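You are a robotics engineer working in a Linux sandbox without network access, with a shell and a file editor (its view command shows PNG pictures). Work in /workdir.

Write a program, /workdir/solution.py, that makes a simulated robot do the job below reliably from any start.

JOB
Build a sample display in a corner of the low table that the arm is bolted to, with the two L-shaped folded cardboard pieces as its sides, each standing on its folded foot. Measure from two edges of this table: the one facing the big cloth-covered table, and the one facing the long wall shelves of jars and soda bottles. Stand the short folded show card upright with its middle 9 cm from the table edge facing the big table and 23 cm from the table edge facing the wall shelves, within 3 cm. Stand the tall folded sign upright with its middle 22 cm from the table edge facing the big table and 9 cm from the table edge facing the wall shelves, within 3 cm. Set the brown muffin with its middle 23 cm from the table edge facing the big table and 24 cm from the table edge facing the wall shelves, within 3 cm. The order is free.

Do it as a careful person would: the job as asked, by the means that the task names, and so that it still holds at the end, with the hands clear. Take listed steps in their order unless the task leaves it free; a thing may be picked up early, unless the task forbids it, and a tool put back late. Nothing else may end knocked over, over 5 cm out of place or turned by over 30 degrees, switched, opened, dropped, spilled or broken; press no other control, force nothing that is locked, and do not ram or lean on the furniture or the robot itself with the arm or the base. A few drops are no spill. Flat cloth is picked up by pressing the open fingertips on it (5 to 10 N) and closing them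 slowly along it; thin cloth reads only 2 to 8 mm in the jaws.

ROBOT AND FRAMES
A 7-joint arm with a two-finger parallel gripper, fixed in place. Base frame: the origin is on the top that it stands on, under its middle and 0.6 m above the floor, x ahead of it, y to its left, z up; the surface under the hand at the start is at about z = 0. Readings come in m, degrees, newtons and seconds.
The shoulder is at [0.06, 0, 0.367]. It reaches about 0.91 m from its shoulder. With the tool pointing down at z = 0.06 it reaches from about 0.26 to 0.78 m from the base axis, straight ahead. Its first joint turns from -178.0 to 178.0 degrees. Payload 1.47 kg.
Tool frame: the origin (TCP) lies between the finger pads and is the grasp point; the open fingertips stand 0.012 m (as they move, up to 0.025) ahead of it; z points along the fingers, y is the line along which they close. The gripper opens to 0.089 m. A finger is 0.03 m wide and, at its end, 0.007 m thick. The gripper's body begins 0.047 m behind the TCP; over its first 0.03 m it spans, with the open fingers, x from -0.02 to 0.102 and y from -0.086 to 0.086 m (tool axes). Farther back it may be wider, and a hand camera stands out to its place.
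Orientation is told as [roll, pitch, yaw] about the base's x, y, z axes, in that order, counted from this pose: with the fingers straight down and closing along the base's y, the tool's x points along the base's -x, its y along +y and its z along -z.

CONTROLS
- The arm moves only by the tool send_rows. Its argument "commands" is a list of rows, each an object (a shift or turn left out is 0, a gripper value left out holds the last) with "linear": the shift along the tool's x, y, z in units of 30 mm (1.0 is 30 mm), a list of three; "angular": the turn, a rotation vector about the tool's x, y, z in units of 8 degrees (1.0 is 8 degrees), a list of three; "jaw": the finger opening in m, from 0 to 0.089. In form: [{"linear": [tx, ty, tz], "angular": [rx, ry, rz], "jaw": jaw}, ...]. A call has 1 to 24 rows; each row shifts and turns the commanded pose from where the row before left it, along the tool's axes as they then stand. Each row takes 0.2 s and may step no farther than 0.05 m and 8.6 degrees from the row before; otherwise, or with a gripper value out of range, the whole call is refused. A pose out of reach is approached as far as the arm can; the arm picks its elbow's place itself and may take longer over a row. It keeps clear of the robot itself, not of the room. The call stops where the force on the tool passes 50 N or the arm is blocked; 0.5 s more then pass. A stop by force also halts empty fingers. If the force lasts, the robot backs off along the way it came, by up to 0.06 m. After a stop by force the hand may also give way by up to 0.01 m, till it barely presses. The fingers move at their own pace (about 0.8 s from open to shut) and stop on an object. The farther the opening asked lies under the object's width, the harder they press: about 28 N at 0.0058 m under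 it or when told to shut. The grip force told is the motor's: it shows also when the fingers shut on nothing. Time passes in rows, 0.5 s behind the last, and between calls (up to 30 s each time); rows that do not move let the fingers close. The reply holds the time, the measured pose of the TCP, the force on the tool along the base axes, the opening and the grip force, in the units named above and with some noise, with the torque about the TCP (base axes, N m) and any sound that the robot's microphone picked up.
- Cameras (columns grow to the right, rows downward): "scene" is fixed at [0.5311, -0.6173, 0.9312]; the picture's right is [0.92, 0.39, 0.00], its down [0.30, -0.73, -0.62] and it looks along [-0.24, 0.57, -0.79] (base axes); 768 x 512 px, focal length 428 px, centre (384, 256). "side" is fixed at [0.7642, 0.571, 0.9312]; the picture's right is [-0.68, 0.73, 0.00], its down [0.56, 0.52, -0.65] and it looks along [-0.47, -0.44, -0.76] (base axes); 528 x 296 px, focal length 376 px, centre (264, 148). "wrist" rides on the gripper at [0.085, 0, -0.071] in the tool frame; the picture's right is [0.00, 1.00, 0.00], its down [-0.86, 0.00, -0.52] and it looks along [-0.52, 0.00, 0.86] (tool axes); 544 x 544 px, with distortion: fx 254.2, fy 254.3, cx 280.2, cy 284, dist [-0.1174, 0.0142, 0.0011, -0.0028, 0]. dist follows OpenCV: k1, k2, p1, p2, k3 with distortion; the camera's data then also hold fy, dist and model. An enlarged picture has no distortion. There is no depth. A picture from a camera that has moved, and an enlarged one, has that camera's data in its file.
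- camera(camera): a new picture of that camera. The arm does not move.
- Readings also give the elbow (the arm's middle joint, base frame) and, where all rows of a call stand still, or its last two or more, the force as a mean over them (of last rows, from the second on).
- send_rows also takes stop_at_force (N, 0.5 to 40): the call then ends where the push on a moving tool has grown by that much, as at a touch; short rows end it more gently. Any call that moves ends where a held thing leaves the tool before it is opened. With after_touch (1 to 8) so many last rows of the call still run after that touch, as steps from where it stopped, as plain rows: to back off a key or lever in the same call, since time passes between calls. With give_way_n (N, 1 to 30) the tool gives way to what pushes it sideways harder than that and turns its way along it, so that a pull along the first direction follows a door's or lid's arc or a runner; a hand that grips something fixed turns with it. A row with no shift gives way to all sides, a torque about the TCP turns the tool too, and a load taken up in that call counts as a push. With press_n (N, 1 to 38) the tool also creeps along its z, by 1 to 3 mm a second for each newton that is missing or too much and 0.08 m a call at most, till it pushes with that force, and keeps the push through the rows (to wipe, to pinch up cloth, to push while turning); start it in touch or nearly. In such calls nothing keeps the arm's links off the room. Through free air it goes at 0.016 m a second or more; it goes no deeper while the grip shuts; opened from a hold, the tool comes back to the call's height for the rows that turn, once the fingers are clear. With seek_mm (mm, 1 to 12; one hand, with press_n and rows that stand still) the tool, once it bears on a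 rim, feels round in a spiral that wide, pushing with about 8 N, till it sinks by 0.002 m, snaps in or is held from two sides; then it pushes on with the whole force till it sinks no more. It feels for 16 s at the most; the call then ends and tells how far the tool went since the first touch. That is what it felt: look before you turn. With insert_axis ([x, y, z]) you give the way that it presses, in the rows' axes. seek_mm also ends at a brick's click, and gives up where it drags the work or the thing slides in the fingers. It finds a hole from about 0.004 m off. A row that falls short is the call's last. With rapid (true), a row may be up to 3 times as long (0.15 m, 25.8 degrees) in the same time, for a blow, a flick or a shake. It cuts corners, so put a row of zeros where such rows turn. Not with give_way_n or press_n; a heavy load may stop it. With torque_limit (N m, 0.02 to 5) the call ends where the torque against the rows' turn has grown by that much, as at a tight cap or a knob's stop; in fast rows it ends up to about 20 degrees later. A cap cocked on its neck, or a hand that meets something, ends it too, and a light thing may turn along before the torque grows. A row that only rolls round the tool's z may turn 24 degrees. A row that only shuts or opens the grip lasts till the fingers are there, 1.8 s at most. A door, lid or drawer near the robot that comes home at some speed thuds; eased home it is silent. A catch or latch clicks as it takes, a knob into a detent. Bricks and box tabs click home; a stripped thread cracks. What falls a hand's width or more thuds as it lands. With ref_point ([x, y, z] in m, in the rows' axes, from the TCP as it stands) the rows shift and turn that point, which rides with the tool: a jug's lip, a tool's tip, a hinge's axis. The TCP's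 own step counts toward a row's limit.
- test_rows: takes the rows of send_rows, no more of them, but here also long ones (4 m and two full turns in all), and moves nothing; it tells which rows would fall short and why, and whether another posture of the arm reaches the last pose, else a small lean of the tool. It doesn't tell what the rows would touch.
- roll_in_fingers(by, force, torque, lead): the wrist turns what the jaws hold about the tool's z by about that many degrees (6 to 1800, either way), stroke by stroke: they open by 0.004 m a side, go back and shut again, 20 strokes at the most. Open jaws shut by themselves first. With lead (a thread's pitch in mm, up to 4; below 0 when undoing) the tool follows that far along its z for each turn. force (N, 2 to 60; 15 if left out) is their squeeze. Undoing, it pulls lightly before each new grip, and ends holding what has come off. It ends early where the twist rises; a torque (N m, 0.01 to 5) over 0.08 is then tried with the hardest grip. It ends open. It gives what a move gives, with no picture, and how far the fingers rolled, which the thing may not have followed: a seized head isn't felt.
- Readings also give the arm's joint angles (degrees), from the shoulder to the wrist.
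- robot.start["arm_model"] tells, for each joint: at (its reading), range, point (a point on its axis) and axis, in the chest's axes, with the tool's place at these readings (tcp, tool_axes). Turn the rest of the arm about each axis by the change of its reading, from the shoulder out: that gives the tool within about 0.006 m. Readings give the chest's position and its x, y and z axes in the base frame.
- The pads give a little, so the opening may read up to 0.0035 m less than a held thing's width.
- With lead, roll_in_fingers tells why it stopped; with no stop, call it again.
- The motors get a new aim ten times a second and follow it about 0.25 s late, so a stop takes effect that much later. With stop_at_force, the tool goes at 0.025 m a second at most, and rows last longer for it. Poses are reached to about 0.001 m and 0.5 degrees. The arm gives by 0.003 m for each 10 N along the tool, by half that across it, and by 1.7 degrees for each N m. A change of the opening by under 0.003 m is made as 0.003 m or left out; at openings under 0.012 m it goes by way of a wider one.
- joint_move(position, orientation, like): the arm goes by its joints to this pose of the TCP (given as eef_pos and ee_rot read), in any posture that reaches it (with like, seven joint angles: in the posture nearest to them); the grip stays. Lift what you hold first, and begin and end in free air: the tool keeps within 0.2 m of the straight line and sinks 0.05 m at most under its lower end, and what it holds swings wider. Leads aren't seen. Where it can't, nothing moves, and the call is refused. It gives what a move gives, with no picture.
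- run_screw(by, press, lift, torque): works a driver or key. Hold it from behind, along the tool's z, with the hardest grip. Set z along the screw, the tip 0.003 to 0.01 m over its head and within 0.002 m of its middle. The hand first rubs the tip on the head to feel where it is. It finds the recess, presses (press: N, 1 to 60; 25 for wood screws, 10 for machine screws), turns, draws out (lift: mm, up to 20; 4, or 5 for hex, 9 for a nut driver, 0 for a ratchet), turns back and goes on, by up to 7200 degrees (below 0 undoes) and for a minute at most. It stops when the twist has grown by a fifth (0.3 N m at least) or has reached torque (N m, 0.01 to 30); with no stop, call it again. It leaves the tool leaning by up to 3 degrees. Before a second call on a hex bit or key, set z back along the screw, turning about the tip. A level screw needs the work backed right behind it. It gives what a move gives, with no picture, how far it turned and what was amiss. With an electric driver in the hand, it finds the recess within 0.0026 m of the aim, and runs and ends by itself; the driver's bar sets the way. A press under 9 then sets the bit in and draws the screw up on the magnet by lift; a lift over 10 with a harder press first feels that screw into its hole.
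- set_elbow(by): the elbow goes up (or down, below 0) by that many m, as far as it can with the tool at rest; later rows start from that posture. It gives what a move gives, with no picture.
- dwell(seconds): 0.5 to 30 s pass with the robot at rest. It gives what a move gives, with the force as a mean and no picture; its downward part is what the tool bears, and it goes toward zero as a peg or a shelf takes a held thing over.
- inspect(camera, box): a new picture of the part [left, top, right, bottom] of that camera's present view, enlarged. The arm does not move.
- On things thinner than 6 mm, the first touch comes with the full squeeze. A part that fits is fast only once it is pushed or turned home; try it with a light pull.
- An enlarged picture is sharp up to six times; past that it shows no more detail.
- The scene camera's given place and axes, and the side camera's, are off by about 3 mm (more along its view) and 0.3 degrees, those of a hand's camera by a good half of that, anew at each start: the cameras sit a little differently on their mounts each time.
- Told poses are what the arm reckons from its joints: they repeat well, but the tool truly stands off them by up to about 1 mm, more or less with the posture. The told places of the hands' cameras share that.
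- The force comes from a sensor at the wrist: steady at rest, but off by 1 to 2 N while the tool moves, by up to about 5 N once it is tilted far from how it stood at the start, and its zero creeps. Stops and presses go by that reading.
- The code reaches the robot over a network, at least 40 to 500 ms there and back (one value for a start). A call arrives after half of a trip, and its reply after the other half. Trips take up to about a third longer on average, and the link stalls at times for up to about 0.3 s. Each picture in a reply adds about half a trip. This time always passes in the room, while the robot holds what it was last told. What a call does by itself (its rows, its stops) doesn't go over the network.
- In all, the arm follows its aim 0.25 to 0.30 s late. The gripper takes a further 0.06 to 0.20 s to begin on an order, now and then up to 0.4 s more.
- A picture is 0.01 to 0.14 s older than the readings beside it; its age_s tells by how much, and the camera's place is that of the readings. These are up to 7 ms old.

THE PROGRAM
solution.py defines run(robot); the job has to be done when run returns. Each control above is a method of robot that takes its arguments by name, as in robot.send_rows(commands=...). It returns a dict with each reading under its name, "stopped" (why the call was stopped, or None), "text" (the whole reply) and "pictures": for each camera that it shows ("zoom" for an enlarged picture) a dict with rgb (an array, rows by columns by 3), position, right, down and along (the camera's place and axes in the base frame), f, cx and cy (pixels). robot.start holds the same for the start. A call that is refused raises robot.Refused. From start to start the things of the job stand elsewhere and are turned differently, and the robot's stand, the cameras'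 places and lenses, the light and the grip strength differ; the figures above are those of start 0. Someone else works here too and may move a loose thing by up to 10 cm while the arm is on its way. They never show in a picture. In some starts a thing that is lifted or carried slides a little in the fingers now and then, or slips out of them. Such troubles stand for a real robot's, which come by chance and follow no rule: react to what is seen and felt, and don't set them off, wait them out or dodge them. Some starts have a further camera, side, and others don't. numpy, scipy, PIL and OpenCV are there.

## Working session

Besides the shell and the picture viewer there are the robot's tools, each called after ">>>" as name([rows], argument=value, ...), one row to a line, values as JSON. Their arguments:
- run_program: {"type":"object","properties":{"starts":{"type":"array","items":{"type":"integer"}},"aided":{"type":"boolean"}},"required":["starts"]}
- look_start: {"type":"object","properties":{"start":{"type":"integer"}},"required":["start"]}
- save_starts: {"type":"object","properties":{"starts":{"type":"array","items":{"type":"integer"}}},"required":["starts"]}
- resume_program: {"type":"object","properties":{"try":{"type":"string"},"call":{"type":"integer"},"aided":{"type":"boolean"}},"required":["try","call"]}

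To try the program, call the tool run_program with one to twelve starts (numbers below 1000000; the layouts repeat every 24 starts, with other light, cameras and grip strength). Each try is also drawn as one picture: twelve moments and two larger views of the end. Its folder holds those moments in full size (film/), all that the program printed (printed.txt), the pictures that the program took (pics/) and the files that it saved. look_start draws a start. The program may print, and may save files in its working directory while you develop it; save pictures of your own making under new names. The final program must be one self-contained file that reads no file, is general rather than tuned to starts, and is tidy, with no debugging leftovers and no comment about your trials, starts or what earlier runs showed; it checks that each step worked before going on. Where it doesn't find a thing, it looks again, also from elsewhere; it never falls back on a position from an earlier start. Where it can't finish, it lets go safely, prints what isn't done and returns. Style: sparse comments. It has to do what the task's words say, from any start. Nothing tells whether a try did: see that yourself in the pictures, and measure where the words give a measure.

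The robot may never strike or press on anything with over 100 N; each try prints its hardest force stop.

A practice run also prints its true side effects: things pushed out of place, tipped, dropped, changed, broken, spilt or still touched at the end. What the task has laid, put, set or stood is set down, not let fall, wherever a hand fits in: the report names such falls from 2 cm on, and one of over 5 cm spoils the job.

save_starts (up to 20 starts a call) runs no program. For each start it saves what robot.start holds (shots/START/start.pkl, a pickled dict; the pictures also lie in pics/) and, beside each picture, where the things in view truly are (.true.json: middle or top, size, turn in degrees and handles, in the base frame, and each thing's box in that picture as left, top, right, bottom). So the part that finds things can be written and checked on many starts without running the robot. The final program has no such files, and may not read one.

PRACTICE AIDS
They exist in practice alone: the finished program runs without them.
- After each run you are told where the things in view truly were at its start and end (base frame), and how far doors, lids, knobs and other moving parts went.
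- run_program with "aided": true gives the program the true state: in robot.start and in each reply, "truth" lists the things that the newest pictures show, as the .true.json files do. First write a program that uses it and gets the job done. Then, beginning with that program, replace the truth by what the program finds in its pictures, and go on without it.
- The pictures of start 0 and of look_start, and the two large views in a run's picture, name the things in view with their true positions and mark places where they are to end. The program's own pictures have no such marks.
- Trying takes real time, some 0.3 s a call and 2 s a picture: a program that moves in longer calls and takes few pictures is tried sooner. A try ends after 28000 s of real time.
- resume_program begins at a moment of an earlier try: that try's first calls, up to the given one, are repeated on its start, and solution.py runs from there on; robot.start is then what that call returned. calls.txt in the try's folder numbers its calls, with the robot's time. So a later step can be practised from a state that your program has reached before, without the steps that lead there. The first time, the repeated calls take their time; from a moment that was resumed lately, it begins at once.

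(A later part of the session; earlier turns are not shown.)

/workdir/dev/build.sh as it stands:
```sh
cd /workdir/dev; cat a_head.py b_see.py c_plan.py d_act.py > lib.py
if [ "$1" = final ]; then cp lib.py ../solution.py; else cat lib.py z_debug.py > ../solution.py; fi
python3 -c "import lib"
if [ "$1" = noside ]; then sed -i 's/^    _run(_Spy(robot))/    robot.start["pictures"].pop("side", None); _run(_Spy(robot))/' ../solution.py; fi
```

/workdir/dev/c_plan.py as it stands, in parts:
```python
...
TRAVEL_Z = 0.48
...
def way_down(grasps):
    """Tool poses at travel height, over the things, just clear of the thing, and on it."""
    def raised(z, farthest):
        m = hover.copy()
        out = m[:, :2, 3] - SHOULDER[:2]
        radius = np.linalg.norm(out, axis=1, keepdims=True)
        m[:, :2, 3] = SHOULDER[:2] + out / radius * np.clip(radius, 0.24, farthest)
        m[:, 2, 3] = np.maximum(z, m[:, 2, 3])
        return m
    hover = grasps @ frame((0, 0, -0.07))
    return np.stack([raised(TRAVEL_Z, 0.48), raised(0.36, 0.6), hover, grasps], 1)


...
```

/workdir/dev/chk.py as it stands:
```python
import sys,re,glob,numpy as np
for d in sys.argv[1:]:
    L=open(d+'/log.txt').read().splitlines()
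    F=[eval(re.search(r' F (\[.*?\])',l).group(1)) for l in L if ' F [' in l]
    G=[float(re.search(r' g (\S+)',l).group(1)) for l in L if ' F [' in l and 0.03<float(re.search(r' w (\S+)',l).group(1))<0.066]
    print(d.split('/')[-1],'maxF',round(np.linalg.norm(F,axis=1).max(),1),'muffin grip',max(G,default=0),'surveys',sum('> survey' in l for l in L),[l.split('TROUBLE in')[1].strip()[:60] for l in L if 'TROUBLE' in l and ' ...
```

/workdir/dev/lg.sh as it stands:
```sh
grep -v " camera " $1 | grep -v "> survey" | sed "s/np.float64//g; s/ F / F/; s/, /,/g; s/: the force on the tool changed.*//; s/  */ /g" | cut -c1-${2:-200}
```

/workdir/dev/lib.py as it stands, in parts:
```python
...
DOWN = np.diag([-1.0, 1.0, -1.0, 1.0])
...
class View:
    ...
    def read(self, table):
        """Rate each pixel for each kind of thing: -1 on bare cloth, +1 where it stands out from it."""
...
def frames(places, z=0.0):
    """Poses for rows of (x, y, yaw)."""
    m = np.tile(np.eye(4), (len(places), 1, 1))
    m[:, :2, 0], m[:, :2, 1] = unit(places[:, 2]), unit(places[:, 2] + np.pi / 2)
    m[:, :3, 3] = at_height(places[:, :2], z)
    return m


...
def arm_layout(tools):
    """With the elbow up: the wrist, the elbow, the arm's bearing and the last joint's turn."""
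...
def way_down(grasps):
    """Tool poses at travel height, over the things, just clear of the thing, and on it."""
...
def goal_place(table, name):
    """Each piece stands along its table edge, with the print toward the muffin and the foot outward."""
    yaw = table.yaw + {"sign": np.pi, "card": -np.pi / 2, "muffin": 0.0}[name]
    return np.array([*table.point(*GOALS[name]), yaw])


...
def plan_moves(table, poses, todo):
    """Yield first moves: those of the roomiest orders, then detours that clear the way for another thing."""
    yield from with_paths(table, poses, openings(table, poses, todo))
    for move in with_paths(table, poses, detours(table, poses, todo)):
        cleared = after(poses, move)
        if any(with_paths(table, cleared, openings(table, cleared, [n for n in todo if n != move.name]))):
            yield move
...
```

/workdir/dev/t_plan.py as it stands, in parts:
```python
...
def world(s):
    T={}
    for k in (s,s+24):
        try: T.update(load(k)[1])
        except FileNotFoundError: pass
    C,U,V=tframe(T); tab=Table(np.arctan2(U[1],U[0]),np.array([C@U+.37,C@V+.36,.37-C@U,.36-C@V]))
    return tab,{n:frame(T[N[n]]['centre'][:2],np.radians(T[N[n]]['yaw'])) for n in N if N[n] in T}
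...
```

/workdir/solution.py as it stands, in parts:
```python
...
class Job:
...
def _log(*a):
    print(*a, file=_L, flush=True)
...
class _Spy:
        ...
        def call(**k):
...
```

>>> run_program(starts=[120,121,122,123,124,125,126,127,128,129,130,131])

```text
start 120: the program ran to its end; ended at 245 s after 154 calls; force stops 0; side effects: none; picture: runs/010_start120/film.png
truly, at the start (base frame, m): bread show card middle [0.272, -0.261, 0.099], turned 78.0 degrees; low side table top [0.304, -0.007, 0.0], turned -135.0 degrees; class sign middle [0.298, 0.437, 0.153], turned -135.0 degrees; muffin middle [0.502, -0.231, 0.025], turned 177.0 degrees; apple middle [0.253, -0.426, 0.033], turned -135.0 degrees
truly, at the end (base frame, m): bread show card middle [0.591, 0.098, 0.099], turned -45.0 degrees; low side table top [0.304, -0.007, 0.0], turned -135.0 degrees; class sign middle [0.603, -0.093, 0.153], turned -135.0 degrees; muffin middle [0.487, 0.004, 0.024]
truly, parts that move: napkin dispenser front turns from 0 (shut) to 85 (open) degrees: -0 at the start, -0 to -0 on the way, -0 at the end
the muffin is no longer where it was; looking again
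Done: the tall sign stands 21.7 cm from the big table's side and 9.0 cm from the shelves' side.
Done: the short show card stands 9.2 cm from the big table's side and 23.3 cm from the shelves' side.
Done: the muffin stands 23.1 cm from the big table's side and 24.0 cm from the shelves' side.

start 121: the program ran to its end; ended at 215 s after 138 calls; force stops 0; side effects: none; picture: runs/010_start121/film.png
truly, at the start (base frame, m): bread show card middle [0.419, -0.324, 0.099], turned -1.0 degrees; low side table top [0.304, -0.007, 0.0], turned -135.0 degrees; class sign middle [0.268, 0.292, 0.153], turned -135.0 degrees; muffin middle [0.211, 0.076, 0.025], turned 21.0 degrees
truly, at the end (base frame, m): bread show card middle [0.592, 0.1, 0.099], turned -45.0 degrees; low side table top [0.304, -0.007, 0.0], turned -135.0 degrees; class sign middle [0.6, -0.093, 0.153], turned -135.0 degrees; muffin middle [0.484, 0.009, 0.024]
Done: the tall sign stands 21.9 cm from the big table's side and 8.8 cm from the shelves' side.
Done: the short show card stands 8.9 cm from the big table's side and 22.9 cm from the shelves' side.
Done: the muffin stands 23.0 cm from the big table's side and 24.3 cm from the shelves' side.

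start 122: the program ran to its end; ended at 212 s after 141 calls; force stops 0; side effects: none; picture: runs/010_start122/film.png
truly, at the start (base frame, m): bread show card middle [0.412, 0.023, 0.099], turned 105.0 degrees; low side table top [0.22, 0.21, 0.0], turned -90.0 degrees; class sign middle [0.121, 0.307, 0.153], turned -90.0 degrees; muffin middle [0.202, 0.142, 0.025], turned 51.0 degrees
truly, at the end (base frame, m): bread show card middle [0.351, 0.488, 0.099], turned 0.0 degrees; low side table top [0.22, 0.21, 0.0], turned -90.0 degrees; class sign middle [0.492, 0.355, 0.153], turned -90.0 degrees; muffin middle [0.342, 0.348, 0.024]
Done: the tall sign stands 22.3 cm from the big table's side and 9.0 cm from the shelves' side.
Done: the short show card stands 9.0 cm from the big table's side and 23.1 cm from the shelves' side.
Done: the muffin stands 23.1 cm from the big table's side and 24.1 cm from the shelves' side.

start 123: the program ran to its end; ended at 214 s after 133 calls; force stops 0; side effects: none; picture: runs/010_start123/film.png
truly, at the start (base frame, m): bread show card middle [0.521, 0.145, 0.099], turned 140.0 degrees; low side table top [0.22, 0.21, 0.0], turned -90.0 degrees; class sign middle [0.083, 0.402, 0.153], turned -90.0 degrees; muffin middle [0.266, 0.314, 0.025], turned 32.0 degrees
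truly, at the end (base frame, m): bread show card middle [0.353, 0.49, 0.099], turned 0.0 degrees; low side table top [0.22, 0.21, 0.0], turned -90.0 degrees; class sign middle [0.494, 0.361, 0.153], turned -90.0 degrees; muffin middle [0.342, 0.351, 0.024]
Done: the tall sign stands 22.0 cm from the big table's side and 8.6 cm from the shelves' side.
Done: the short show card stands 9.0 cm from the big table's side and 22.7 cm from the shelves' side.
Done: the muffin stands 23.1 cm from the big table's side and 23.9 cm from the shelves' side.

start 124: the program ran to its end; ended at 212 s after 137 calls; force stops 0; side effects: none; picture: runs/010_start124/film.png
truly, at the start (base frame, m): bread show card middle [0.477, 0.092, 0.099], turned -169.0 degrees; low side table top [0.22, 0.16, 0.0], turned -90.0 degrees; class sign middle [0.078, 0.33, 0.153], turned -110.0 degrees; muffin middle [0.212, 0.34, 0.025], turned -82.0 degrees; lunch box middle [0.192, 0.795, 0.317], turned -88.0 degrees; lunch box middle [0.193, 0.796, 0.269], turned -91.0 degrees; pink lunch box lid middle [0.191, 0.799, 0.29], turned -91.0 degrees; recipe sheet middle [0.183, 0.791, 0.37], its own corners [[0.072, 0.927, 0.355], [0.083, 0.648, 0.343], [0.295, 0.655, 0.382], [0.284, 0.934, 0.392]], 100% lying open; blue lunch box lid middle [0.186, 0.798, 0.355], turned -88.0 degrees; purple lunch box lid middle [0.192, 0.8, 0.241], turned -89.0 degrees; lunch box middle [0.194, 0.797, 0.221], turned -89.0 degrees; green lunch box lid middle [0.193, 0.801, 0.193], turned -92.0 degrees; lunch box middle [0.195, 0.798, 0.173], turned -92.0 degrees; dip tub middle [0.231, 0.839, 0.312], turned -87.0 degrees; dip tub lid middle [0.231, 0.839, 0.326], turned -87.0 degrees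; dip tub lid middle [0.231, 0.839, 0.335], turned -87.0 degrees
truly, at the end (base frame, m): bread show card middle [0.355, 0.442, 0.099], turned 0.0 degrees; low side table top [0.22, 0.16, 0.0], turned -90.0 degrees; class sign middle [0.494, 0.309, 0.153], turned -90.0 degrees; muffin middle [0.342, 0.301, 0.024]
Done: the tall sign stands 22.2 cm from the big table's side and 8.7 cm from the shelves' side.
Done: the short show card stands 8.6 cm from the big table's side and 22.7 cm from the shelves' side.
Done: the muffin stands 22.9 cm from the big table's side and 23.9 cm from the shelves' side.

start 125: the program ran to its end; ended at 206 s after 130 calls; force stops 0; side effects: none; picture: runs/010_start125/film.png
truly, at the start (base frame, m): bread show card middle [0.492, -0.021, 0.099], turned -116.0 degrees; low side table top [0.304, -0.007, 0.0], turned -135.0 degrees; class sign middle [0.246, 0.377, 0.153], turned -135.0 degrees; muffin middle [0.313, 0.146, 0.025], turned 66.0 degrees
truly, at the end (base frame, m): bread show card middle [0.593, 0.099, 0.099], turned -45.0 degrees; low side table top [0.304, -0.007, 0.0], turned -135.0 degrees; class sign middle [0.601, -0.087, 0.153], turned -135.0 degrees; muffin middle [0.489, 0.006, 0.024]; recipe sheet middle [0.724, 0.465, 0.37], its own corners [[0.741, 0.64, 0.355], [0.552, 0.435, 0.343], [0.708, 0.29, 0.382], [0.896, 0.495, 0.392]], 100% lying open
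Done: the tall sign stands 21.7 cm from the big table's side and 9.4 cm from the shelves' side.
Done: the short show card stands 9.0 cm from the big table's side and 23.0 cm from the shelves' side.
Done: the muffin stands 22.9 cm from the big table's side and 23.9 cm from the shelves' side.

start 126: the program ran to its end; ended at 228 s after 134 calls; force stops 0; side effects: none; picture: runs/010_start126/film.png
truly, at the start (base frame, m): bread show card middle [0.51, 0.165, 0.099], turned 136.0 degrees; low side table top [0.22, 0.26, 0.0], turned -90.0 degrees; class sign middle [0.035, 0.44, 0.153], turned -90.0 degrees; muffin middle [0.27, 0.224, 0.025], turned 116.0 degrees
truly, at the end (base frame, m): bread show card middle [0.35, 0.542, 0.099], turned 0.0 degrees; low side table top [0.22, 0.26, 0.0], turned -90.0 degrees; class sign middle [0.495, 0.409, 0.153], turned -90.0 degrees; muffin middle [0.341, 0.4, 0.024]
Done: the tall sign stands 22.2 cm from the big table's side and 8.7 cm from the shelves' side.
Done: the short show card stands 8.9 cm from the big table's side and 23.2 cm from the shelves' side.
Done: the muffin stands 23.0 cm from the big table's side and 24.1 cm from the shelves' side.

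start 127: the program ran to its end; ended at 237 s after 132 calls; force stops 0; side effects: none; picture: runs/010_start127/film.png
truly, at the start (base frame, m): bread show card middle [0.253, -0.317, 0.099], turned 109.0 degrees; low side table top [0.16, -0.22, 0.0], turned 180.0 degrees; class sign middle [0.314, 0.049, 0.153], turned -178.0 degrees; muffin middle [0.227, -0.097, 0.025], turned -53.0 degrees
truly, at the end (base frame, m): bread show card middle [0.441, -0.351, 0.099], turned -90.0 degrees; low side table top [0.16, -0.22, 0.0], turned 180.0 degrees; class sign middle [0.308, -0.489, 0.153], turned 180.0 degrees; muffin middle [0.303, -0.337, 0.024]; recipe sheet middle [0.791, -0.183, 0.37], its own corners [[0.927, -0.071, 0.355], [0.648, -0.083, 0.343], [0.656, -0.295, 0.382], [0.934, -0.284, 0.392]], 100% lying open; blue lunch box lid middle [0.798, -0.186, 0.355], turned -178.0 degrees; lunch box middle [0.795, -0.192, 0.317], turned -178.0 degrees; pink lunch box lid middle [0.799, -0.191, 0.29], turned 179.0 degrees
Done: the tall sign stands 22.2 cm from the big table's side and 8.9 cm from the shelves' side.
Done: the short show card stands 8.7 cm from the big table's side and 22.7 cm from the shelves' side.
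Done: the muffin stands 22.5 cm from the big table's side and 24.2 cm from the shelves' side.

start 128: the program ran to its end; ended at 219 s after 133 calls; force stops 0; side effects: none; picture: runs/010_start128/film.png
truly, at the start (base frame, m): bread show card middle [0.564, -0.168, 0.1], turned 121.0 degrees; low side table top [0.304, -0.007, 0.0], turned -135.0 degrees; class sign middle [0.296, 0.359, 0.153], turned -135.0 degrees; muffin middle [0.407, 0.128, 0.025], turned 107.0 degrees; apple middle [0.24, -0.311, 0.033], turned -135.0 degrees
truly, at the end (base frame, m): bread show card middle [0.599, 0.098, 0.099], turned -45.0 degrees; low side table top [0.304, -0.007, 0.0], turned -135.0 degrees; class sign middle [0.604, -0.094, 0.153], turned -135.0 degrees; muffin middle [0.489, 0.006, 0.024]; recipe sheet middle [0.724, 0.465, 0.37], its own corners [[0.741, 0.64, 0.355], [0.552, 0.435, 0.343], [0.708, 0.29, 0.382], [0.896, 0.495, 0.392]], 100% lying open; lunch box middle [0.733, 0.462, 0.317], turned -133.0 degrees
truly, parts that move: napkin dispenser front turns from 0 (shut) to 85 (open) degrees: -0 at the start, -0 to -0 on the way, -0 at the end
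Done: the tall sign stands 21.9 cm from the big table's side and 8.9 cm from the shelves' side.
Done: the short show card stands 8.6 cm from the big table's side and 22.8 cm from the shelves' side.
Done: the muffin stands 23.0 cm from the big table's side and 24.1 cm from the shelves' side.

start 129: the program ran to its end; ended at 210 s after 127 calls; force stops 0; side effects: none; picture: runs/010_start129/film.png
truly, at the start (base frame, m): bread show card middle [0.289, 0.183, 0.099], turned -43.0 degrees; low side table top [0.17, 0.16, 0.0], turned -90.0 degrees; class sign middle [0.021, 0.315, 0.153], turned -90.0 degrees; muffin middle [0.266, 0.033, 0.025], turned 20.0 degrees
truly, at the end (base frame, m): bread show card middle [0.298, 0.442, 0.099], turned 0.0 degrees; low side table top [0.17, 0.16, 0.0], turned -90.0 degrees; class sign middle [0.438, 0.308, 0.153], turned -90.0 degrees; muffin middle [0.286, 0.301, 0.024]; recipe sheet middle [0.133, 0.791, 0.37], its own corners [[0.022, 0.927, 0.355], [0.033, 0.648, 0.343], [0.245, 0.655, 0.382], [0.234, 0.934, 0.392]], 100% lying open; pink lunch box lid middle [0.141, 0.799, 0.29], turned -91.0 degrees; lunch box middle [0.143, 0.796, 0.269], turned -91.0 degrees
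Done: the tall sign stands 22.1 cm from the big table's side and 9.1 cm from the shelves' side.
Done: the short show card stands 8.7 cm from the big table's side and 23.1 cm from the shelves' side.
Done: the muffin stands 22.7 cm from the big table's side and 24.2 cm from the shelves' side.

start 130: the program ran to its end; ended at 273 s after 183 calls; force stops 0; side effects: none; picture: runs/010_start130/film.png
truly, at the start (base frame, m): bread show card middle [0.5, 0.058, 0.099], turned -48.0 degrees; low side table top [0.22, 0.21, 0.0], turned -90.0 degrees; class sign middle [0.183, 0.162, 0.153], turned -90.0 degrees; muffin middle [0.293, 0.225, 0.025], turned -152.0 degrees; recipe sheet middle [0.183, 0.841, 0.37], its own corners [[0.072, 0.977, 0.355], [0.083, 0.698, 0.343], [0.295, 0.705, 0.382], [0.284, 0.984, 0.392]], 100% lying open; blue lunch box lid middle [0.186, 0.848, 0.355], turned -88.0 degrees; lunch box middle [0.192, 0.845, 0.317], turned -88.0 degrees; pink lunch box lid middle [0.191, 0.849, 0.29], turned -91.0 degrees; lunch box middle [0.193, 0.846, 0.269], turned -91.0 degrees; purple lunch box lid middle [0.192, 0.85, 0.241], turned -89.0 degrees; lunch box middle [0.194, 0.847, 0.221], turned -89.0 degrees; green lunch box lid middle [0.193, 0.851, 0.193], turned -92.0 degrees; lunch box middle [0.195, 0.848, 0.173], turned -92.0 degrees; napkin dispenser middle [-0.1, 0.846, 0.244], turned -95.0 degrees
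truly, at the end (base frame, m): bread show card middle [0.35, 0.492, 0.099], turned 0.0 degrees; low side table top [0.22, 0.21, 0.0], turned -90.0 degrees; class sign middle [0.493, 0.363, 0.153], turned -90.0 degrees; muffin middle [0.341, 0.352, 0.024]
the muffin is no longer where it was; looking again
Done: the tall sign stands 21.8 cm from the big table's side and 8.9 cm from the shelves' side.
Done: the short show card stands 8.8 cm from the big table's side and 23.2 cm from the shelves' side.
Done: the muffin stands 23.0 cm from the big table's side and 24.1 cm from the shelves' side.

start 131: the program ran to its end; ended at 228 s after 128 calls; force stops 0; side effects: none; picture: runs/010_start131/film.png
truly, at the start (base frame, m): bread show card middle [0.514, 0.267, 0.099], turned 87.0 degrees; low side table top [0.22, 0.21, 0.0], turned -90.0 degrees; class sign middle [0.155, 0.334, 0.153], turned -90.0 degrees; muffin middle [0.016, 0.309, 0.025], turned -127.0 degrees; lunch box middle [0.192, 0.845, 0.317], turned -88.0 degrees; lunch box middle [0.193, 0.846, 0.269], turned -91.0 degrees; recipe sheet middle [0.183, 0.841, 0.37], its own corners [[0.072, 0.977, 0.355], [0.083, 0.698, 0.343], [0.295, 0.705, 0.382], [0.284, 0.984, 0.392]], 100% lying open; pink lunch box lid middle [0.191, 0.849, 0.29], turned -91.0 degrees; blue lunch box lid middle [0.186, 0.848, 0.355], turned -88.0 degrees; purple lunch box lid middle [0.192, 0.85, 0.241], turned -89.0 degrees; lunch box middle [0.194, 0.847, 0.221], turned -89.0 degrees; green lunch box lid middle [0.193, 0.851, 0.193], turned -92.0 degrees; lunch box middle [0.195, 0.848, 0.173], turned -92.0 degrees
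truly, at the end (base frame, m): bread show card middle [0.35, 0.488, 0.099], turned 0.0 degrees; low side table top [0.22, 0.21, 0.0], turned -90.0 degrees; class sign middle [0.491, 0.358, 0.153], turned -90.0 degrees; muffin middle [0.34, 0.348, 0.024]
Done: the tall sign stands 22.1 cm from the big table's side and 8.8 cm from the shelves' side.
Done: the short show card stands 9.1 cm from the big table's side and 23.0 cm from the shelves' side.
Done: the muffin stands 23.1 cm from the big table's side and 24.1 cm from the shelves' side.
```

```bash
cd /workdir/dev; python3 chk.py ../runs/010_*; for d in ../runs/010_*; do echo -n "${d##*start}: joint $(grep -c ' joint ' $d/log.txt) surveys $(grep -c '> survey' $d/log.txt); "; done; echo; sh lg.sh ../runs/010_start130/log.txt 170 | grep -E "next_move|TROUBLE"; grep "> survey" ../runs/010_start130/log.txt | sed 's/, None//g' | cut -c1-170
```

```text
010_start120 maxF 2.1 muffin grip 3.6 surveys 5 ['sight the muffin is no longer where it was'] []
010_start121 maxF 2.3 muffin grip 2.7 surveys 4 [] []
010_start122 maxF 1.7 muffin grip 3.1 surveys 4 [] []
010_start123 maxF 1.6 muffin grip 4.1 surveys 4 [] []
010_start124 maxF 2.1 muffin grip 3.8 surveys 4 [] []
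010_start125 maxF 3.7 muffin grip 2.6 surveys 4 [] []
010_start126 maxF 2.1 muffin grip 2.8 surveys 4 [] []
010_start127 maxF 1.9 muffin grip 3.7 surveys 4 [] []
010_start128 maxF 1.5 muffin grip 2.4 surveys 4 [] []
010_start129 maxF 1.8 muffin grip 3.1 surveys 4 [] []
010_start130 maxF 1.7 muffin grip 3.0 surveys 6 ['sight the muffin is no longer where it was'] []
010_start131 maxF 2.1 muffin grip 4.2 surveys 4 [] []
120: joint 19 surveys 5; 121: joint 15 surveys 4; 122: joint 15 surveys 4; 123: joint 15 surveys 4; 124: joint 15 surveys 4; 125: joint 15 surveys 4; 126: joint 15 surveys 4; 127: joint 15 surveys 4; 128: joint 15 surveys 4; 129: joint 15 surveys 4; 130: joint 23 surveys 6; 131: joint 15 surveys 4; 
 > next_move ('sign',(0.5),'tilt',0,[[0.18,0.16,-1.6],[0.2,0.12,-1.6],[0.26,0.06,-2.12],[0.32,0.08,-2.12],[0.44,0.22,-2.12],[0.49,0.36,-1.57]])
 > next_move ('sign',(0.5),'tilt',0,[[0.49,0.35,-1.56],[0.49,0.36,-1.57]])
 > next_move ('muffin',(0.0),'tilt',0,[[0.29,0.23,3.84],[0.34,0.35,4.01]])
 TROUBLE in sight the muffin is no longer where it was
 > next_move ('muffin',(0.0),'tilt',0,[[0.36,0.18,3.67],[0.34,0.18,3.67],[0.34,0.22,3.93],[0.34,0.35,4.01]])
 > next_move ('card',(0.4),'tilt',0,[[0.5,0.06,-0.84],[0.24,0.28,-0.84],[0.2,0.34,-0.84],[0.2,0.4,-0.84],[0.28,0.48,-0.58],[0.35,0.49,0.0]])
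  > survey ({'sign': ([0.182, 0.161, -91.478]), 'card': ([0.5, 0.058, -48.281]), 'muffin': ([0.292, 0.226, 0.0]), 'apple': ([0.48, -0.111, 0.0])}, Table(yaw=np.float64(-4
  > survey ({'sign': ([0.488, 0.348, -89.141]), 'card': ([0.5, 0.058, -48.281]), 'muffin': ([0.292, 0.226, 0.0]), 'apple': ([0.48, -0.112, 0.0])}, Table(yaw=np.float64(-4
  > survey ({'sign': ([0.492, 0.364, -89.141]), 'card': ([0.5, 0.058, -48.281]), 'muffin': ([0.291, 0.226, 0.0]), 'apple': ([0.48, -0.111, 0.0])}, Table(yaw=np.float64(-4
  > survey ({'sign': ([0.493, 0.364, -90.619]), 'card': ([0.5, 0.058, -48.281]), 'muffin': ([0.36, 0.183, 0.0]), 'apple': ([0.48, -0.111, 0.0])}, Table(yaw=np.float64(-4.
  > survey ({'sign': ([0.492, 0.364, -89.141]), 'card': ([0.5, 0.058, -48.281]), 'muffin': ([0.339, 0.353, 0.0]), 'apple': ([0.48, -0.111, 0.0])}, Table(yaw=np.float64(-4
  > survey ({'sign': ([0.492, 0.364, -89.141]), 'card': ([0.349, 0.494, 0.0]), 'muffin': ([0.34, 0.352, 0.0]), 'apple': ([0.48, -0.112, 0.0])}, Table(yaw=np.float64(-4.71
```

>>> run_program(starts=[132,133,134,135,136,137,138,139,140,141,142,143])

```text
start 132: the program ran to its end; ended at 223 s after 135 calls; force stops 0; side effects: none; picture: runs/011_start132/film.png
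truly, at the start (base frame, m): bread show card middle [0.379, -0.102, 0.099], turned 171.0 degrees; low side table top [0.339, 0.028, 0.0], turned -135.0 degrees; class sign middle [0.221, 0.335, 0.153], turned -135.0 degrees; muffin middle [0.242, 0.121, 0.025], turned 9.0 degrees; recipe sheet middle [0.76, 0.501, 0.37], its own corners [[0.776, 0.676, 0.355], [0.588, 0.47, 0.343], [0.743, 0.326, 0.382], [0.932, 0.531, 0.392]], 100% lying open; blue lunch box lid middle [0.766, 0.504, 0.355], turned -133.0 degrees; lunch box middle [0.769, 0.497, 0.317], turned -133.0 degrees; pink lunch box lid middle [0.771, 0.501, 0.29], turned -136.0 degrees; lunch box middle [0.77, 0.497, 0.269], turned -136.0 degrees; purple lunch box lid middle [0.772, 0.501, 0.241], turned -134.0 degrees; lunch box middle [0.771, 0.497, 0.221], turned -134.0 degrees; green lunch box lid middle [0.773, 0.501, 0.193], turned -137.0 degrees; dip tub middle [0.827, 0.502, 0.348], turned -132.0 degrees; dip tub lid middle [0.827, 0.501, 0.335], turned -132.0 degrees; dip tub lid middle [0.827, 0.501, 0.326], turned -132.0 degrees; dip tub middle [0.827, 0.501, 0.312], turned -132.0 degrees
truly, at the end (base frame, m): bread show card middle [0.63, 0.133, 0.099], turned -45.0 degrees; low side table top [0.339, 0.028, 0.0], turned -135.0 degrees; class sign middle [0.636, -0.062, 0.153], turned -135.0 degrees; muffin middle [0.522, 0.041, 0.024]
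Done: the tall sign stands 22.2 cm from the big table's side and 8.8 cm from the shelves' side.
Done: the short show card stands 8.7 cm from the big table's side and 23.0 cm from the shelves' side.
Done: the muffin stands 22.9 cm from the big table's side and 24.1 cm from the shelves' side.

start 133: the program ran to its end; ended at 214 s after 132 calls; force stops 0; side effects: none; picture: runs/011_start133/film.png
truly, at the start (base frame, m): bread show card middle [0.598, -0.107, 0.099], turned -148.0 degrees; low side table top [0.339, 0.028, 0.0], turned -135.0 degrees; class sign middle [0.335, 0.433, 0.153], turned -135.0 degrees; muffin middle [0.446, 0.058, 0.025], turned 87.0 degrees; apple middle [0.372, -0.372, 0.033], turned -135.0 degrees
truly, at the end (base frame, m): bread show card middle [0.633, 0.132, 0.099], turned -45.0 degrees; low side table top [0.339, 0.028, 0.0], turned -135.0 degrees; class sign middle [0.636, -0.058, 0.153], turned -135.0 degrees; muffin middle [0.524, 0.041, 0.024]
Done: the tall sign stands 21.9 cm from the big table's side and 9.1 cm from the shelves' side.
Done: the short show card stands 8.5 cm from the big table's side and 22.8 cm from the shelves' side.
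Done: the muffin stands 22.8 cm from the big table's side and 24.0 cm from the shelves' side.

start 134: the simulator could not run this start; take another

start 135: the program ran to its end; ended at 192 s after 133 calls; force stops 0; side effects: none; picture: runs/011_start135/film.png
truly, at the start (base frame, m): bread show card middle [0.41, 0.278, 0.099], turned -149.0 degrees; low side table top [0.22, 0.21, 0.0], turned -90.0 degrees; class sign middle [0.047, 0.32, 0.153], turned -90.0 degrees; muffin middle [0.253, 0.218, 0.025], turned 31.0 degrees
truly, at the end (base frame, m): bread show card middle [0.35, 0.489, 0.099], turned 0.0 degrees; low side table top [0.22, 0.21, 0.0], turned -90.0 degrees; class sign middle [0.493, 0.359, 0.153], turned -90.0 degrees; muffin middle [0.341, 0.35, 0.024]
Done: the tall sign stands 21.9 cm from the big table's side and 8.9 cm from the shelves' side.
Done: the short show card stands 8.8 cm from the big table's side and 23.2 cm from the shelves' side.
Done: the muffin stands 22.9 cm from the big table's side and 24.0 cm from the shelves' side.

start 136: the program ran to its end; ended at 212 s after 133 calls; force stops 0; side effects: none; picture: runs/011_start136/film.png
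truly, at the start (base frame, m): bread show card middle [0.219, -0.393, 0.099], turned 54.0 degrees; low side table top [0.26, -0.17, 0.0], turned -180.0 degrees; class sign middle [0.517, -0.12, 0.153], turned -180.0 degrees; muffin middle [0.246, 0.036, 0.025], turned 70.0 degrees
truly, at the end (base frame, m): bread show card middle [0.54, -0.3, 0.099], turned -90.0 degrees; low side table top [0.26, -0.17, 0.0], turned -180.0 degrees; class sign middle [0.408, -0.44, 0.153], turned 180.0 degrees; muffin middle [0.398, -0.289, 0.024]
Done: the tall sign stands 22.2 cm from the big table's side and 8.9 cm from the shelves' side.
Done: the short show card stands 8.9 cm from the big table's side and 22.9 cm from the shelves' side.
Done: the muffin stands 23.0 cm from the big table's side and 24.0 cm from the shelves' side.

start 137: the program ran to its end; ended at 224 s after 153 calls; force stops 0; side effects: none; picture: runs/011_start137/film.png
truly, at the start (base frame, m): bread show card middle [0.109, -0.21, 0.099], turned -104.0 degrees; low side table top [0.26, -0.22, 0.0], turned 180.0 degrees; class sign middle [0.431, -0.147, 0.153], turned 180.0 degrees; muffin middle [0.176, -0.059, 0.025], turned 106.0 degrees; apple middle [0.0, -0.33, 0.033], turned 180.0 degrees
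truly, at the end (base frame, m): bread show card middle [0.54, -0.348, 0.099], turned -90.0 degrees; low side table top [0.26, -0.22, 0.0], turned 180.0 degrees; class sign middle [0.417, -0.488, 0.153], turned -180.0 degrees; muffin middle [0.401, -0.34, 0.024]
the muffin is no longer where it was; looking again
the robot refused joint_move (it found no way there; nothing moved)
Done: the tall sign stands 21.5 cm from the big table's side and 9.2 cm from the shelves' side.
Done: the short show card stands 9.2 cm from the big table's side and 23.1 cm from the shelves' side.
Done: the muffin stands 23.1 cm from the big table's side and 24.0 cm from the shelves' side.

start 138: the program ran to its end; ended at 212 s after 149 calls; force stops 0; side effects: none; picture: runs/011_start138/film.png
truly, at the start (base frame, m): bread show card middle [0.308, -0.501, 0.099], turned 0.0 degrees; low side table top [0.21, -0.22, 0.0], turned -180.0 degrees; class sign middle [0.49, -0.137, 0.153], turned -180.0 degrees; muffin middle [0.248, -0.121, 0.025], turned 132.0 degrees; apple middle [-0.05, -0.524, 0.033], turned 180.0 degrees
truly, at the end (base frame, m): bread show card middle [0.493, -0.356, 0.099], turned -90.0 degrees; low side table top [0.21, -0.22, 0.0], turned -180.0 degrees; class sign middle [0.362, -0.496, 0.153], turned 180.0 degrees; muffin middle [0.351, -0.343, 0.024]; recipe sheet middle [0.841, -0.183, 0.37], its own corners [[0.977, -0.071, 0.355], [0.698, -0.083, 0.343], [0.706, -0.295, 0.382], [0.984, -0.284, 0.392]], 100% lying open; blue lunch box lid middle [0.848, -0.186, 0.355], turned -178.0 degrees; lunch box middle [0.845, -0.192, 0.317], turned -178.0 degrees
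the muffin is no longer where it was; looking again
Done: the tall sign stands 22.1 cm from the big table's side and 8.9 cm from the shelves' side.
Done: the short show card stands 8.8 cm from the big table's side and 22.8 cm from the shelves' side.
Done: the muffin stands 23.1 cm from the big table's side and 24.1 cm from the shelves' side.

start 139: the program ran to its end; ended at 209 s after 135 calls; force stops 0; side effects: none; picture: runs/011_start139/film.png
truly, at the start (base frame, m): bread show card middle [0.374, -0.08, 0.099], turned -140.0 degrees; low side table top [0.22, 0.21, 0.0], turned -90.0 degrees; class sign middle [0.155, 0.378, 0.153], turned -90.0 degrees; muffin middle [0.286, 0.089, 0.025], turned -130.0 degrees
truly, at the end (base frame, m): bread show card middle [0.352, 0.49, 0.099], turned 0.0 degrees; low side table top [0.22, 0.21, 0.0], turned -90.0 degrees; class sign middle [0.491, 0.357, 0.153], turned -90.0 degrees; muffin middle [0.338, 0.348, 0.024]
Done: the tall sign stands 22.1 cm from the big table's side and 8.7 cm from the shelves' side.
Done: the short show card stands 8.8 cm from the big table's side and 22.6 cm from the shelves' side.
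Done: the muffin stands 23.1 cm from the big table's side and 24.0 cm from the shelves' side.

start 140: the program ran to its end; ended at 225 s after 152 calls; force stops 0; side effects: none; picture: runs/011_start140/film.png
truly, at the start (base frame, m): bread show card middle [0.312, 0.072, 0.099], turned -158.0 degrees; low side table top [0.22, 0.21, 0.0], turned -90.0 degrees; class sign middle [0.06, 0.505, 0.153], turned -90.0 degrees; muffin middle [0.485, 0.208, 0.025], turned -124.0 degrees; apple middle [0.52, -0.05, 0.033], turned -90.0 degrees
truly, at the end (base frame, m): bread show card middle [0.349, 0.491, 0.099], turned 0.0 degrees; low side table top [0.22, 0.21, 0.0], turned -90.0 degrees; class sign middle [0.489, 0.359, 0.153], turned -90.0 degrees; muffin middle [0.339, 0.349, 0.024]
the muffin is no longer where it was; looking again
Done: the tall sign stands 22.1 cm from the big table's side and 8.9 cm from the shelves' side.
Done: the short show card stands 8.8 cm from the big table's side and 22.9 cm from the shelves' side.
Done: the muffin stands 23.2 cm from the big table's side and 24.0 cm from the shelves' side.

start 141: the program ran to its end; ended at 216 s after 135 calls; force stops 0; side effects: none; picture: runs/011_start141/film.png
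truly, at the start (base frame, m): bread show card middle [0.452, -0.03, 0.099], turned 72.0 degrees; low side table top [0.22, 0.01, 0.0], turned -90.0 degrees; class sign middle [0.224, 0.189, 0.153], turned -90.0 degrees; muffin middle [0.129, -0.172, 0.025], turned -14.0 degrees; lunch box middle [0.192, 0.645, 0.317], turned -88.0 degrees; lunch box middle [0.193, 0.646, 0.269], turned -91.0 degrees; pink lunch box lid middle [0.191, 0.649, 0.29], turned -91.0 degrees; recipe sheet middle [0.183, 0.641, 0.37], its own corners [[0.072, 0.777, 0.355], [0.083, 0.498, 0.343], [0.295, 0.505, 0.382], [0.284, 0.784, 0.392]], 100% lying open; blue lunch box lid middle [0.186, 0.648, 0.355], turned -88.0 degrees; purple lunch box lid middle [0.192, 0.65, 0.241], turned -89.0 degrees; lunch box middle [0.194, 0.647, 0.221], turned -89.0 degrees; green lunch box lid middle [0.193, 0.651, 0.193], turned -92.0 degrees; lunch box middle [0.195, 0.648, 0.173], turned -92.0 degrees; wooden spoon middle [0.455, 0.74, 0.154], turned 78.0 degrees
truly, at the end (base frame, m): bread show card middle [0.346, 0.292, 0.099], turned 0.0 degrees; low side table top [0.22, 0.01, 0.0], turned -90.0 degrees; class sign middle [0.492, 0.158, 0.153], turned -90.0 degrees; muffin middle [0.337, 0.151, 0.024]
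Done: the tall sign stands 22.4 cm from the big table's side and 8.5 cm from the shelves' side.
Done: the short show card stands 8.8 cm from the big table's side and 23.3 cm from the shelves' side.
Done: the muffin stands 23.0 cm from the big table's side and 24.1 cm from the shelves' side.

start 142: the program ran to its end; ended at 286 s after 152 calls; force stops 0; side effects: none; picture: runs/011_start142/film.png
truly, at the start (base frame, m): bread show card middle [0.286, -0.406, 0.099], turned -97.0 degrees; low side table top [0.269, -0.042, 0.0], turned -135.0 degrees; class sign middle [0.289, 0.374, 0.153], turned -135.0 degrees; muffin middle [0.428, 0.127, 0.025], turned -121.0 degrees; apple middle [0.186, -0.327, 0.033], turned -135.0 degrees
truly, at the end (base frame, m): bread show card middle [0.562, 0.063, 0.099], turned -45.0 degrees; low side table top [0.269, -0.042, 0.0], turned -135.0 degrees; class sign middle [0.571, -0.13, 0.153], turned -135.0 degrees; muffin middle [0.458, -0.031, 0.024]
truly, parts that move: napkin dispenser front turns from 0 (shut) to 85 (open) degrees: -0 at the start, -0 to -0 on the way, -0 at the end
the muffin is no longer where it was; looking again
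Done: the tall sign stands 22.0 cm from the big table's side and 8.6 cm from the shelves' side.
Done: the short show card stands 8.7 cm from the big table's side and 22.9 cm from the shelves' side.
Done: the muffin stands 23.0 cm from the big table's side and 23.6 cm from the shelves' side.

start 143: the program ran to its end; ended at 250 s after 134 calls; force stops 0; side effects: none; picture: runs/011_start143/film.png
truly, at the start (base frame, m): bread show card middle [0.432, 0.033, 0.099], turned 180.0 degrees; low side table top [0.22, 0.21, 0.0], turned -90.0 degrees; class sign middle [-0.003, 0.322, 0.153], turned -90.0 degrees; muffin middle [0.337, 0.233, 0.025], turned 45.0 degrees
truly, at the end (base frame, m): bread show card middle [0.353, 0.488, 0.099], turned 0.0 degrees; low side table top [0.22, 0.21, 0.0], turned -90.0 degrees; class sign middle [0.495, 0.359, 0.153], turned -90.0 degrees; muffin middle [0.341, 0.347, 0.024]
Done: the tall sign stands 22.0 cm from the big table's side and 8.7 cm from the shelves' side.
Done: the short show card stands 8.9 cm from the big table's side and 22.9 cm from the shelves' side.
Done: the muffin stands 23.1 cm from the big table's side and 24.2 cm from the shelves' side.
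```

```bash
cd /workdir/dev && python3 chk.py ../runs/011_*[0-35-9] 2>&1 | cut -c1-150; cat > t_ref.py <<'EOF'
from t_plan import *
tab,P=world(17)
for n in ('sign','muffin'): P[n]=frames(goal_place(tab,n)[None])[0]
for m in itertools.islice(plan_moves(tab,P,['card']),6):
    top=way_down(frames(m.start[None])@m.grip)[0,0]
    print(round(m.cost,1),top[:3,3].round(3),Rotation.from_matrix((top@DOWN)[:3,:3]).as_euler('xyz',degrees=True).round(),np.degrees(arm_layout(top[None])[2:]).round().T, arm_layout(top[None])[0].round(3))
EOF
python3 t_ref.py; sh lg.sh ../runs/011_start137/log.txt 150 | grep -E "joint|next" | tail -9
```

```text
011_start132 maxF 1.5 muffin grip 2.4 surveys 4 [] []
011_start133 maxF 1.6 muffin grip 2.8 surveys 4 [] []
011_start135 maxF 1.9 muffin grip 3.9 surveys 4 [] []
011_start136 maxF 1.8 muffin grip 3.4 surveys 4 [] []
011_start137 maxF 1.9 muffin grip 3.8 surveys 5 ['sight the muffin is no longer where it was'] []
011_start138 maxF 1.8 muffin grip 3.8 surveys 5 ['sight the muffin is no longer where it was'] []
011_start139 maxF 1.4 muffin grip 2.7 surveys 4 [] []
011_start140 maxF 1.5 muffin grip 3.0 surveys 5 ['sight the muffin is no longer where it was'] []
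011_start141 maxF 1.6 muffin grip 3.3 surveys 4 [] []
011_start142 maxF 1.7 muffin grip 2.6 surveys 5 ['sight the muffin is no longer where it was'] []
011_start143 maxF 1.6 muffin grip 2.8 surveys 4 [] []
6.6 [ 0.122 -0.232  0.48 ] [10.  0. 76.] [[-67.  37.]] [[ 0.135 -0.172  0.731]]
7.2 [ 0.122 -0.232  0.48 ] [ -10.    0. -104.] [[ -67. -143.]] [[ 0.135 -0.172  0.731]]
 > next_move ('muffin',(3.7),'tilt',-24,[[0.22,-0.1,3.49],[0.4,-0.34,3.49]])
103 joint 0 t 151.3 [0.465,-0.11,0.5] [0.0,-0.1,164.9] F[0.9,0.2,-0.2] w 0.084 g 0.2 q [-15,-10,0,99,0,91,0] 
105 joint 0 t 153.0 [0.344,-0.309,0.5] [0.0,0.2,132.6] F[0.5,-0.1,-0.1] w 0.084 g 0.1 q [-45,-10,-2,99,0,91,0] 
107 joint 0 t 155.5 [0.139,-0.413,0.5] [0.0,0.0,100.8] F[0.3,0.5,-0.1] w 0.084 g 0.1 q [-80,-10,1,99,0,91,0] 
110 joint 0 t 165.0 [0.123,-0.232,0.48] [-9.9,0.1,-105.3] F[0.4,0.0,-0.2] w 0.084 g 0.0 q [-55,-40,-7,125,-12,102,-136] 
 > next_move ('card',(7.2),'tilt',0,[[0.11,-0.21,-1.84],[0.13,-0.23,-1.84],[0.47,-0.21,-1.57],[0.53,-0.27,-1.57],[0.54,-0.35,-1.57]])
146 joint 0 t 220.1 [0.465,-0.111,0.5] [0.1,0.3,164.6] F[0.6,-0.1,0.0] w 0.0544 g 0.1 q [-11,-10,-4,99,-1,90,1] 
148 joint 0 t 222.5 [0.345,-0.308,0.5] [0.1,-0.1,132.5] F[0.1,0.2,-0.1] w 0.0548 g 0.1 q [-46,-10,-1,99,0,91,0] 
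150 joint 0 t 224.1 [0.138,-0.412,0.5] [-0.3,-0.2,100.5] F[0.3,-0.1,-0.2] w 0.0544 g 0.1 q [-79,-10,0,99,0,91,0] 
```

```bash
cd /workdir/dev && python3 - <<'EOF'
p = open('c_plan.py').read()
p = p.replace("def raised(z, farthest):", "def raised(z, nearest, farthest):")
p = p.replace("np.clip(radius, 0.24, farthest)", "np.clip(radius, nearest, farthest)")
p = p.replace("raised(TRAVEL_Z, 0.48), raised(0.36, 0.6)", "raised(TRAVEL_Z, 0.31, 0.48), raised(0.36, 0.24, 0.6)")
open('c_plan.py', 'w').write(p)
EOF
sh build.sh && OMP_NUM_THREADS=1 python3 t_plan.py | cut -c1-130
```

```text
0  | muff t0 v50,50 c47 n2 L0.24 | sign t0 v33,50 c27 n5 L0.67 | card t0 v50,50 c48 n6 L0.72 2.9s
1  | muff t-24 v50,50 c48 n2 L0.29 | sign t0 v50,50 c44 n5 L0.60 | card t0 v50,50 c40 n6 L0.67 2.6s
2  | muff t-24 v48,50 c40 n2 L0.25 | sign t0 v50,45 c19 n7 L0.55 | card t0 v50,47 c43 n5 L0.62 2.7s
3  | muff t0 v50,50 c50 n2 L0.08 | sign t0 v50,45 c44 n5 L0.51 | card t0 v50,47 c41 n8 L0.71 2.9s
4  | sign t0 v50,50 c43 n6 L0.59 | muff t0 v50,49 c50 n2 L0.14 | card t0 v50,50 c45 n8 L0.66 3.1s
5  | card t0 v50,50 c50 n2 L0.19 | muff t0 v50,42 c48 n2 L0.23 | sign t0 v50,50 c32 n5 L0.75 2.4s
6  | muff t0 v50,50 c50 n2 L0.19 | sign t15 v50,50 c48 n5 L0.58 | card t0 v50,25 c45 n6 L0.72 2.7s
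7  | sign t0 v50,47 c44 n5 L0.62 | card t0 v50,50 c50 n2 L0.29 | muff t-12 v32,45 c31 n2 L0.30 2.8s
8  | muff t0 v50,50 c50 n2 L0.15 | card t0 v50,50 c47 n3 L0.39 | sign t0 v50,50 c47 n5 L0.74 2.2s
9  | card t0 v50,50 c50 n2 L0.26 | muff t-12 v47,50 c45 n2 L0.27 | sign t0 v50,50 c27 n7 L0.65 3.0s
10  | sign t0 v50,45 c21 n6 L0.55 | muff t0 v50,50 c50 n2 L0.13 | card t0 v50,47 c44 n6 L0.67 2.8s
11  | card t0 v50,47 c50 n2 L0.30 | sign t0 v50,45 c46 n3 L0.34 | muff t0 v35,46 c42 n2 L0.33 2.3s
12  | muff t-12 v50,50 c50 n2 L0.29 | sign t0 v50,29 c44 n5 L0.69 | card t0 v50,34 c41 n7 L0.53 2.8s
13  | muff t0 v50,50 c50 n2 L0.08 | card t0 v50,34 c50 n3 L0.29 | sign t0 v50,29 c43 n5 L0.78 2.2s
14  | muff t-32 v30,49 c12 n5 L0.49 | sign t0 v50,50 c42 n5 L0.37 | card t0 v35,50 c40 n4 L0.48 2.7s
15  | card t0 v50,47 c50 n2 L0.30 | muff t0 v50,42 c50 n2 L0.16 | sign t0 v50,45 c32 n9 L0.63 2.9s
16  | muff t-24 v50,50 c48 n3 L0.37 | sign t0 v50,43 c43 n5 L0.40 | card t0 v50,50 c45 n6 L0.65 2.6s
17  | sign t15 v50,50 c50 n2 L0.34 | muff t-32 v30,50 c18 n2 L0.36 | card t0 v20,28 c21 n5 L0.54 2.6s
18  | muff t-12 v50,50 c50 n2 L0.24 | card t0 v50,50 c48 n4 L0.30 | sign t0 v50,27 c49 n6 L0.65 2.2s
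19  | muff t-12 v50,50 c50 n2 L0.27 | sign t0 v50,45 c44 n5 L0.47 | card t0 v50,47 c50 n6 L0.74 2.9s
20  | muff t0 v45,50 c50 n2 L0.21 | sign t0 v48,45 c43 n4 L0.51 | card t0 v50,47 c47 n5 L0.58 2.5s
21  | muff t-32 v38,49 c18 n7 L0.51 | card t0 v50,46 c43 n4 L0.43 | sign t0 v50,50 c40 n6 L0.54 2.9s
22  | muff t0 v50,50 c50 n2 L0.16 | sign t0 v35,50 c35 n5 L0.64 | card t0 v50,50 c47 n5 L0.73 2.5s
23  | muff t0 v50,50 c50 n2 L0.12 | sign t0 v50,45 c34 n5 L0.63 | card t0 v50,47 c46 n6 L0.70 2.6s
```

```bash
cd /workdir/dev && cat > z_inject.py <<'EOF'

_carry = Job.carry; _done = set()
def _carry2(self, move):
    arm = self.arm; call = arm._call; count = [0]
    def call2(control, **k):
        c = k.get('commands')
        if control == 'send_rows' and len(c) > 8 and 'stop_at_force' not in k and move.name not in _done:
            _done.add(move.name); w = arm.reading['gripper_width']
            c[1]['jaw'] = 0.07 if move.name == 'muffin' else 0.0062
            c[-1]['jaw'] = w if move.name == 'muffin' else 0.0
            _log('   INJECT', move.name)
        return call(control, **k)
    arm._call = call2
    try: _carry(self, move)
    finally:
        arm._call = call
Job.carry = _carry2
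EOF
sh build.sh; cat z_inject.py >> ../solution.py; python3 -c "import ast;ast.parse(open('../solution.py').read())"
```

```text
(no output)
```

>>> run_program(starts=[17,2,12,7], aided=true)

```text
start 17: the program ran to its end; ended at 334 s after 205 calls; force stops 0; side effects: none; picture: runs/012_start17/film.png
truly, at the start (base frame, m): bread show card middle [0.109, -0.21, 0.099], turned -104.0 degrees; low side table top [0.26, -0.22, 0.0], turned 180.0 degrees; class sign middle [0.431, -0.147, 0.153], turned 180.0 degrees; muffin middle [0.176, -0.059, 0.025], turned 106.0 degrees; napkin dispenser middle [0.896, 0.1, 0.244], turned 175.0 degrees
truly, at the end (base frame, m): bread show card middle [0.539, -0.353, 0.099], turned -90.0 degrees; low side table top [0.26, -0.22, 0.0], turned 180.0 degrees; class sign middle [0.41, -0.489, 0.153], turned 180.0 degrees; muffin middle [0.397, -0.34, 0.024]
the muffin slipped out of the fingers; looking again
the card no longer sits in the fingers as it was taken; looking again
Done: the tall sign stands 21.8 cm from the big table's side and 9.4 cm from the shelves' side.
Done: the short show card stands 8.9 cm from the big table's side and 22.9 cm from the shelves' side.
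Done: the muffin stands 23.1 cm from the big table's side and 24.2 cm from the shelves' side.

start 2: the program ran to its end; ended at 388 s after 256 calls; force stops 0; side effects: muffin tipped; picture: runs/012_start2/film.png
truly, at the start (base frame, m): bread show card middle [0.412, 0.023, 0.099], turned 105.0 degrees; low side table top [0.22, 0.21, 0.0], turned -90.0 degrees; class sign middle [0.121, 0.307, 0.153], turned -90.0 degrees; muffin middle [0.202, 0.142, 0.025], turned 51.0 degrees; apple middle [0.532, -0.05, 0.033], turned -90.0 degrees
truly, at the end (base frame, m): bread show card middle [0.338, 0.49, 0.099], turned 0.0 degrees; low side table top [0.22, 0.21, 0.0], turned -90.0 degrees; class sign middle [0.494, 0.361, 0.153], turned -90.0 degrees; muffin middle [0.342, 0.352, 0.026]
the robot refused joint_move (it found no way there; nothing moved)
the sign no longer sits in the fingers as it was taken; looking again
the card slipped out of the fingers; looking again
the card no longer sits in the fingers as it was taken; looking again
Done: the tall sign stands 22.1 cm from the big table's side and 8.5 cm from the shelves' side.
Done: the short show card stands 9.1 cm from the big table's side and 24.1 cm from the shelves' side.
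Done: the muffin stands 23.3 cm from the big table's side and 23.7 cm from the shelves' side.

start 12: the program ran to its end; ended at 327 s after 211 calls; force stops 0; side effects: none; picture: runs/012_start12/film.png
truly, at the start (base frame, m): bread show card middle [0.379, -0.102, 0.099], turned 171.0 degrees; low side table top [0.339, 0.028, 0.0], turned -135.0 degrees; class sign middle [0.221, 0.335, 0.153], turned -135.0 degrees; muffin middle [0.242, 0.121, 0.025], turned 9.0 degrees; apple middle [0.23, -0.23, 0.033], turned -135.0 degrees
truly, at the end (base frame, m): bread show card middle [0.627, 0.135, 0.099], turned -45.0 degrees; low side table top [0.339, 0.028, 0.0], turned -135.0 degrees; class sign middle [0.636, -0.059, 0.153], turned -135.0 degrees; muffin middle [0.521, 0.042, 0.024]
the muffin slipped out of the fingers; looking again
Done: the tall sign stands 22.1 cm from the big table's side and 8.9 cm from the shelves' side.
Done: the short show card stands 8.9 cm from the big table's side and 23.2 cm from the shelves' side.
Done: the muffin stands 23.1 cm from the big table's side and 24.2 cm from the shelves' side.

start 7: the program ran to its end; ended at 344 s after 234 calls; force stops 0; side effects: none; picture: runs/012_start7/film.png
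truly, at the start (base frame, m): bread show card middle [0.253, -0.317, 0.099], turned 109.0 degrees; low side table top [0.16, -0.22, 0.0], turned 180.0 degrees; class sign middle [0.317, 0.053, 0.153], turned 178.0 degrees; muffin middle [0.227, -0.097, 0.025], turned -53.0 degrees; lunch box middle [0.795, -0.192, 0.317], turned -178.0 degrees; recipe sheet middle [0.791, -0.183, 0.37], its own corners [[0.927, -0.072, 0.355], [0.648, -0.083, 0.343], [0.655, -0.296, 0.382], [0.934, -0.284, 0.392]], 100% lying open; blue lunch box lid middle [0.798, -0.186, 0.355], turned -178.0 degrees; pink lunch box lid middle [0.799, -0.191, 0.29], turned 179.0 degrees; lunch box middle [0.796, -0.193, 0.269], turned 179.0 degrees; purple lunch box lid middle [0.8, -0.192, 0.241], turned -179.0 degrees; lunch box middle [0.797, -0.194, 0.221], turned -179.0 degrees; green lunch box lid middle [0.801, -0.193, 0.193], turned 178.0 degrees; lunch box middle [0.798, -0.195, 0.173], turned 178.0 degrees
truly, at the end (base frame, m): bread show card middle [0.442, -0.346, 0.099], turned -90.0 degrees; low side table top [0.16, -0.22, 0.0], turned 180.0 degrees; class sign middle [0.313, -0.49, 0.153], turned 180.0 degrees; muffin middle [0.302, -0.339, 0.024]; recipe sheet middle [0.791, -0.183, 0.37], its own corners [[0.927, -0.072, 0.355], [0.648, -0.083, 0.343], [0.655, -0.296, 0.382], [0.934, -0.284, 0.392]], 100% lying open; blue lunch box lid middle [0.798, -0.186, 0.355], turned -178.0 degrees; lunch box middle [0.795, -0.192, 0.317], turned -178.0 degrees; pink lunch box lid middle [0.799, -0.191, 0.29], turned 179.0 degrees
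the card no longer sits in the fingers as it was taken; looking again
the muffin no longer sits in the fingers as it was taken; looking again
the sign no longer sits in the fingers as it was taken; looking again
Done: the tall sign stands 21.9 cm from the big table's side and 9.2 cm from the shelves' side.
Done: the short show card stands 9.0 cm from the big table's side and 23.5 cm from the shelves' side.
Done: the muffin stands 22.9 cm from the big table's side and 24.2 cm from the shelves' side.
```

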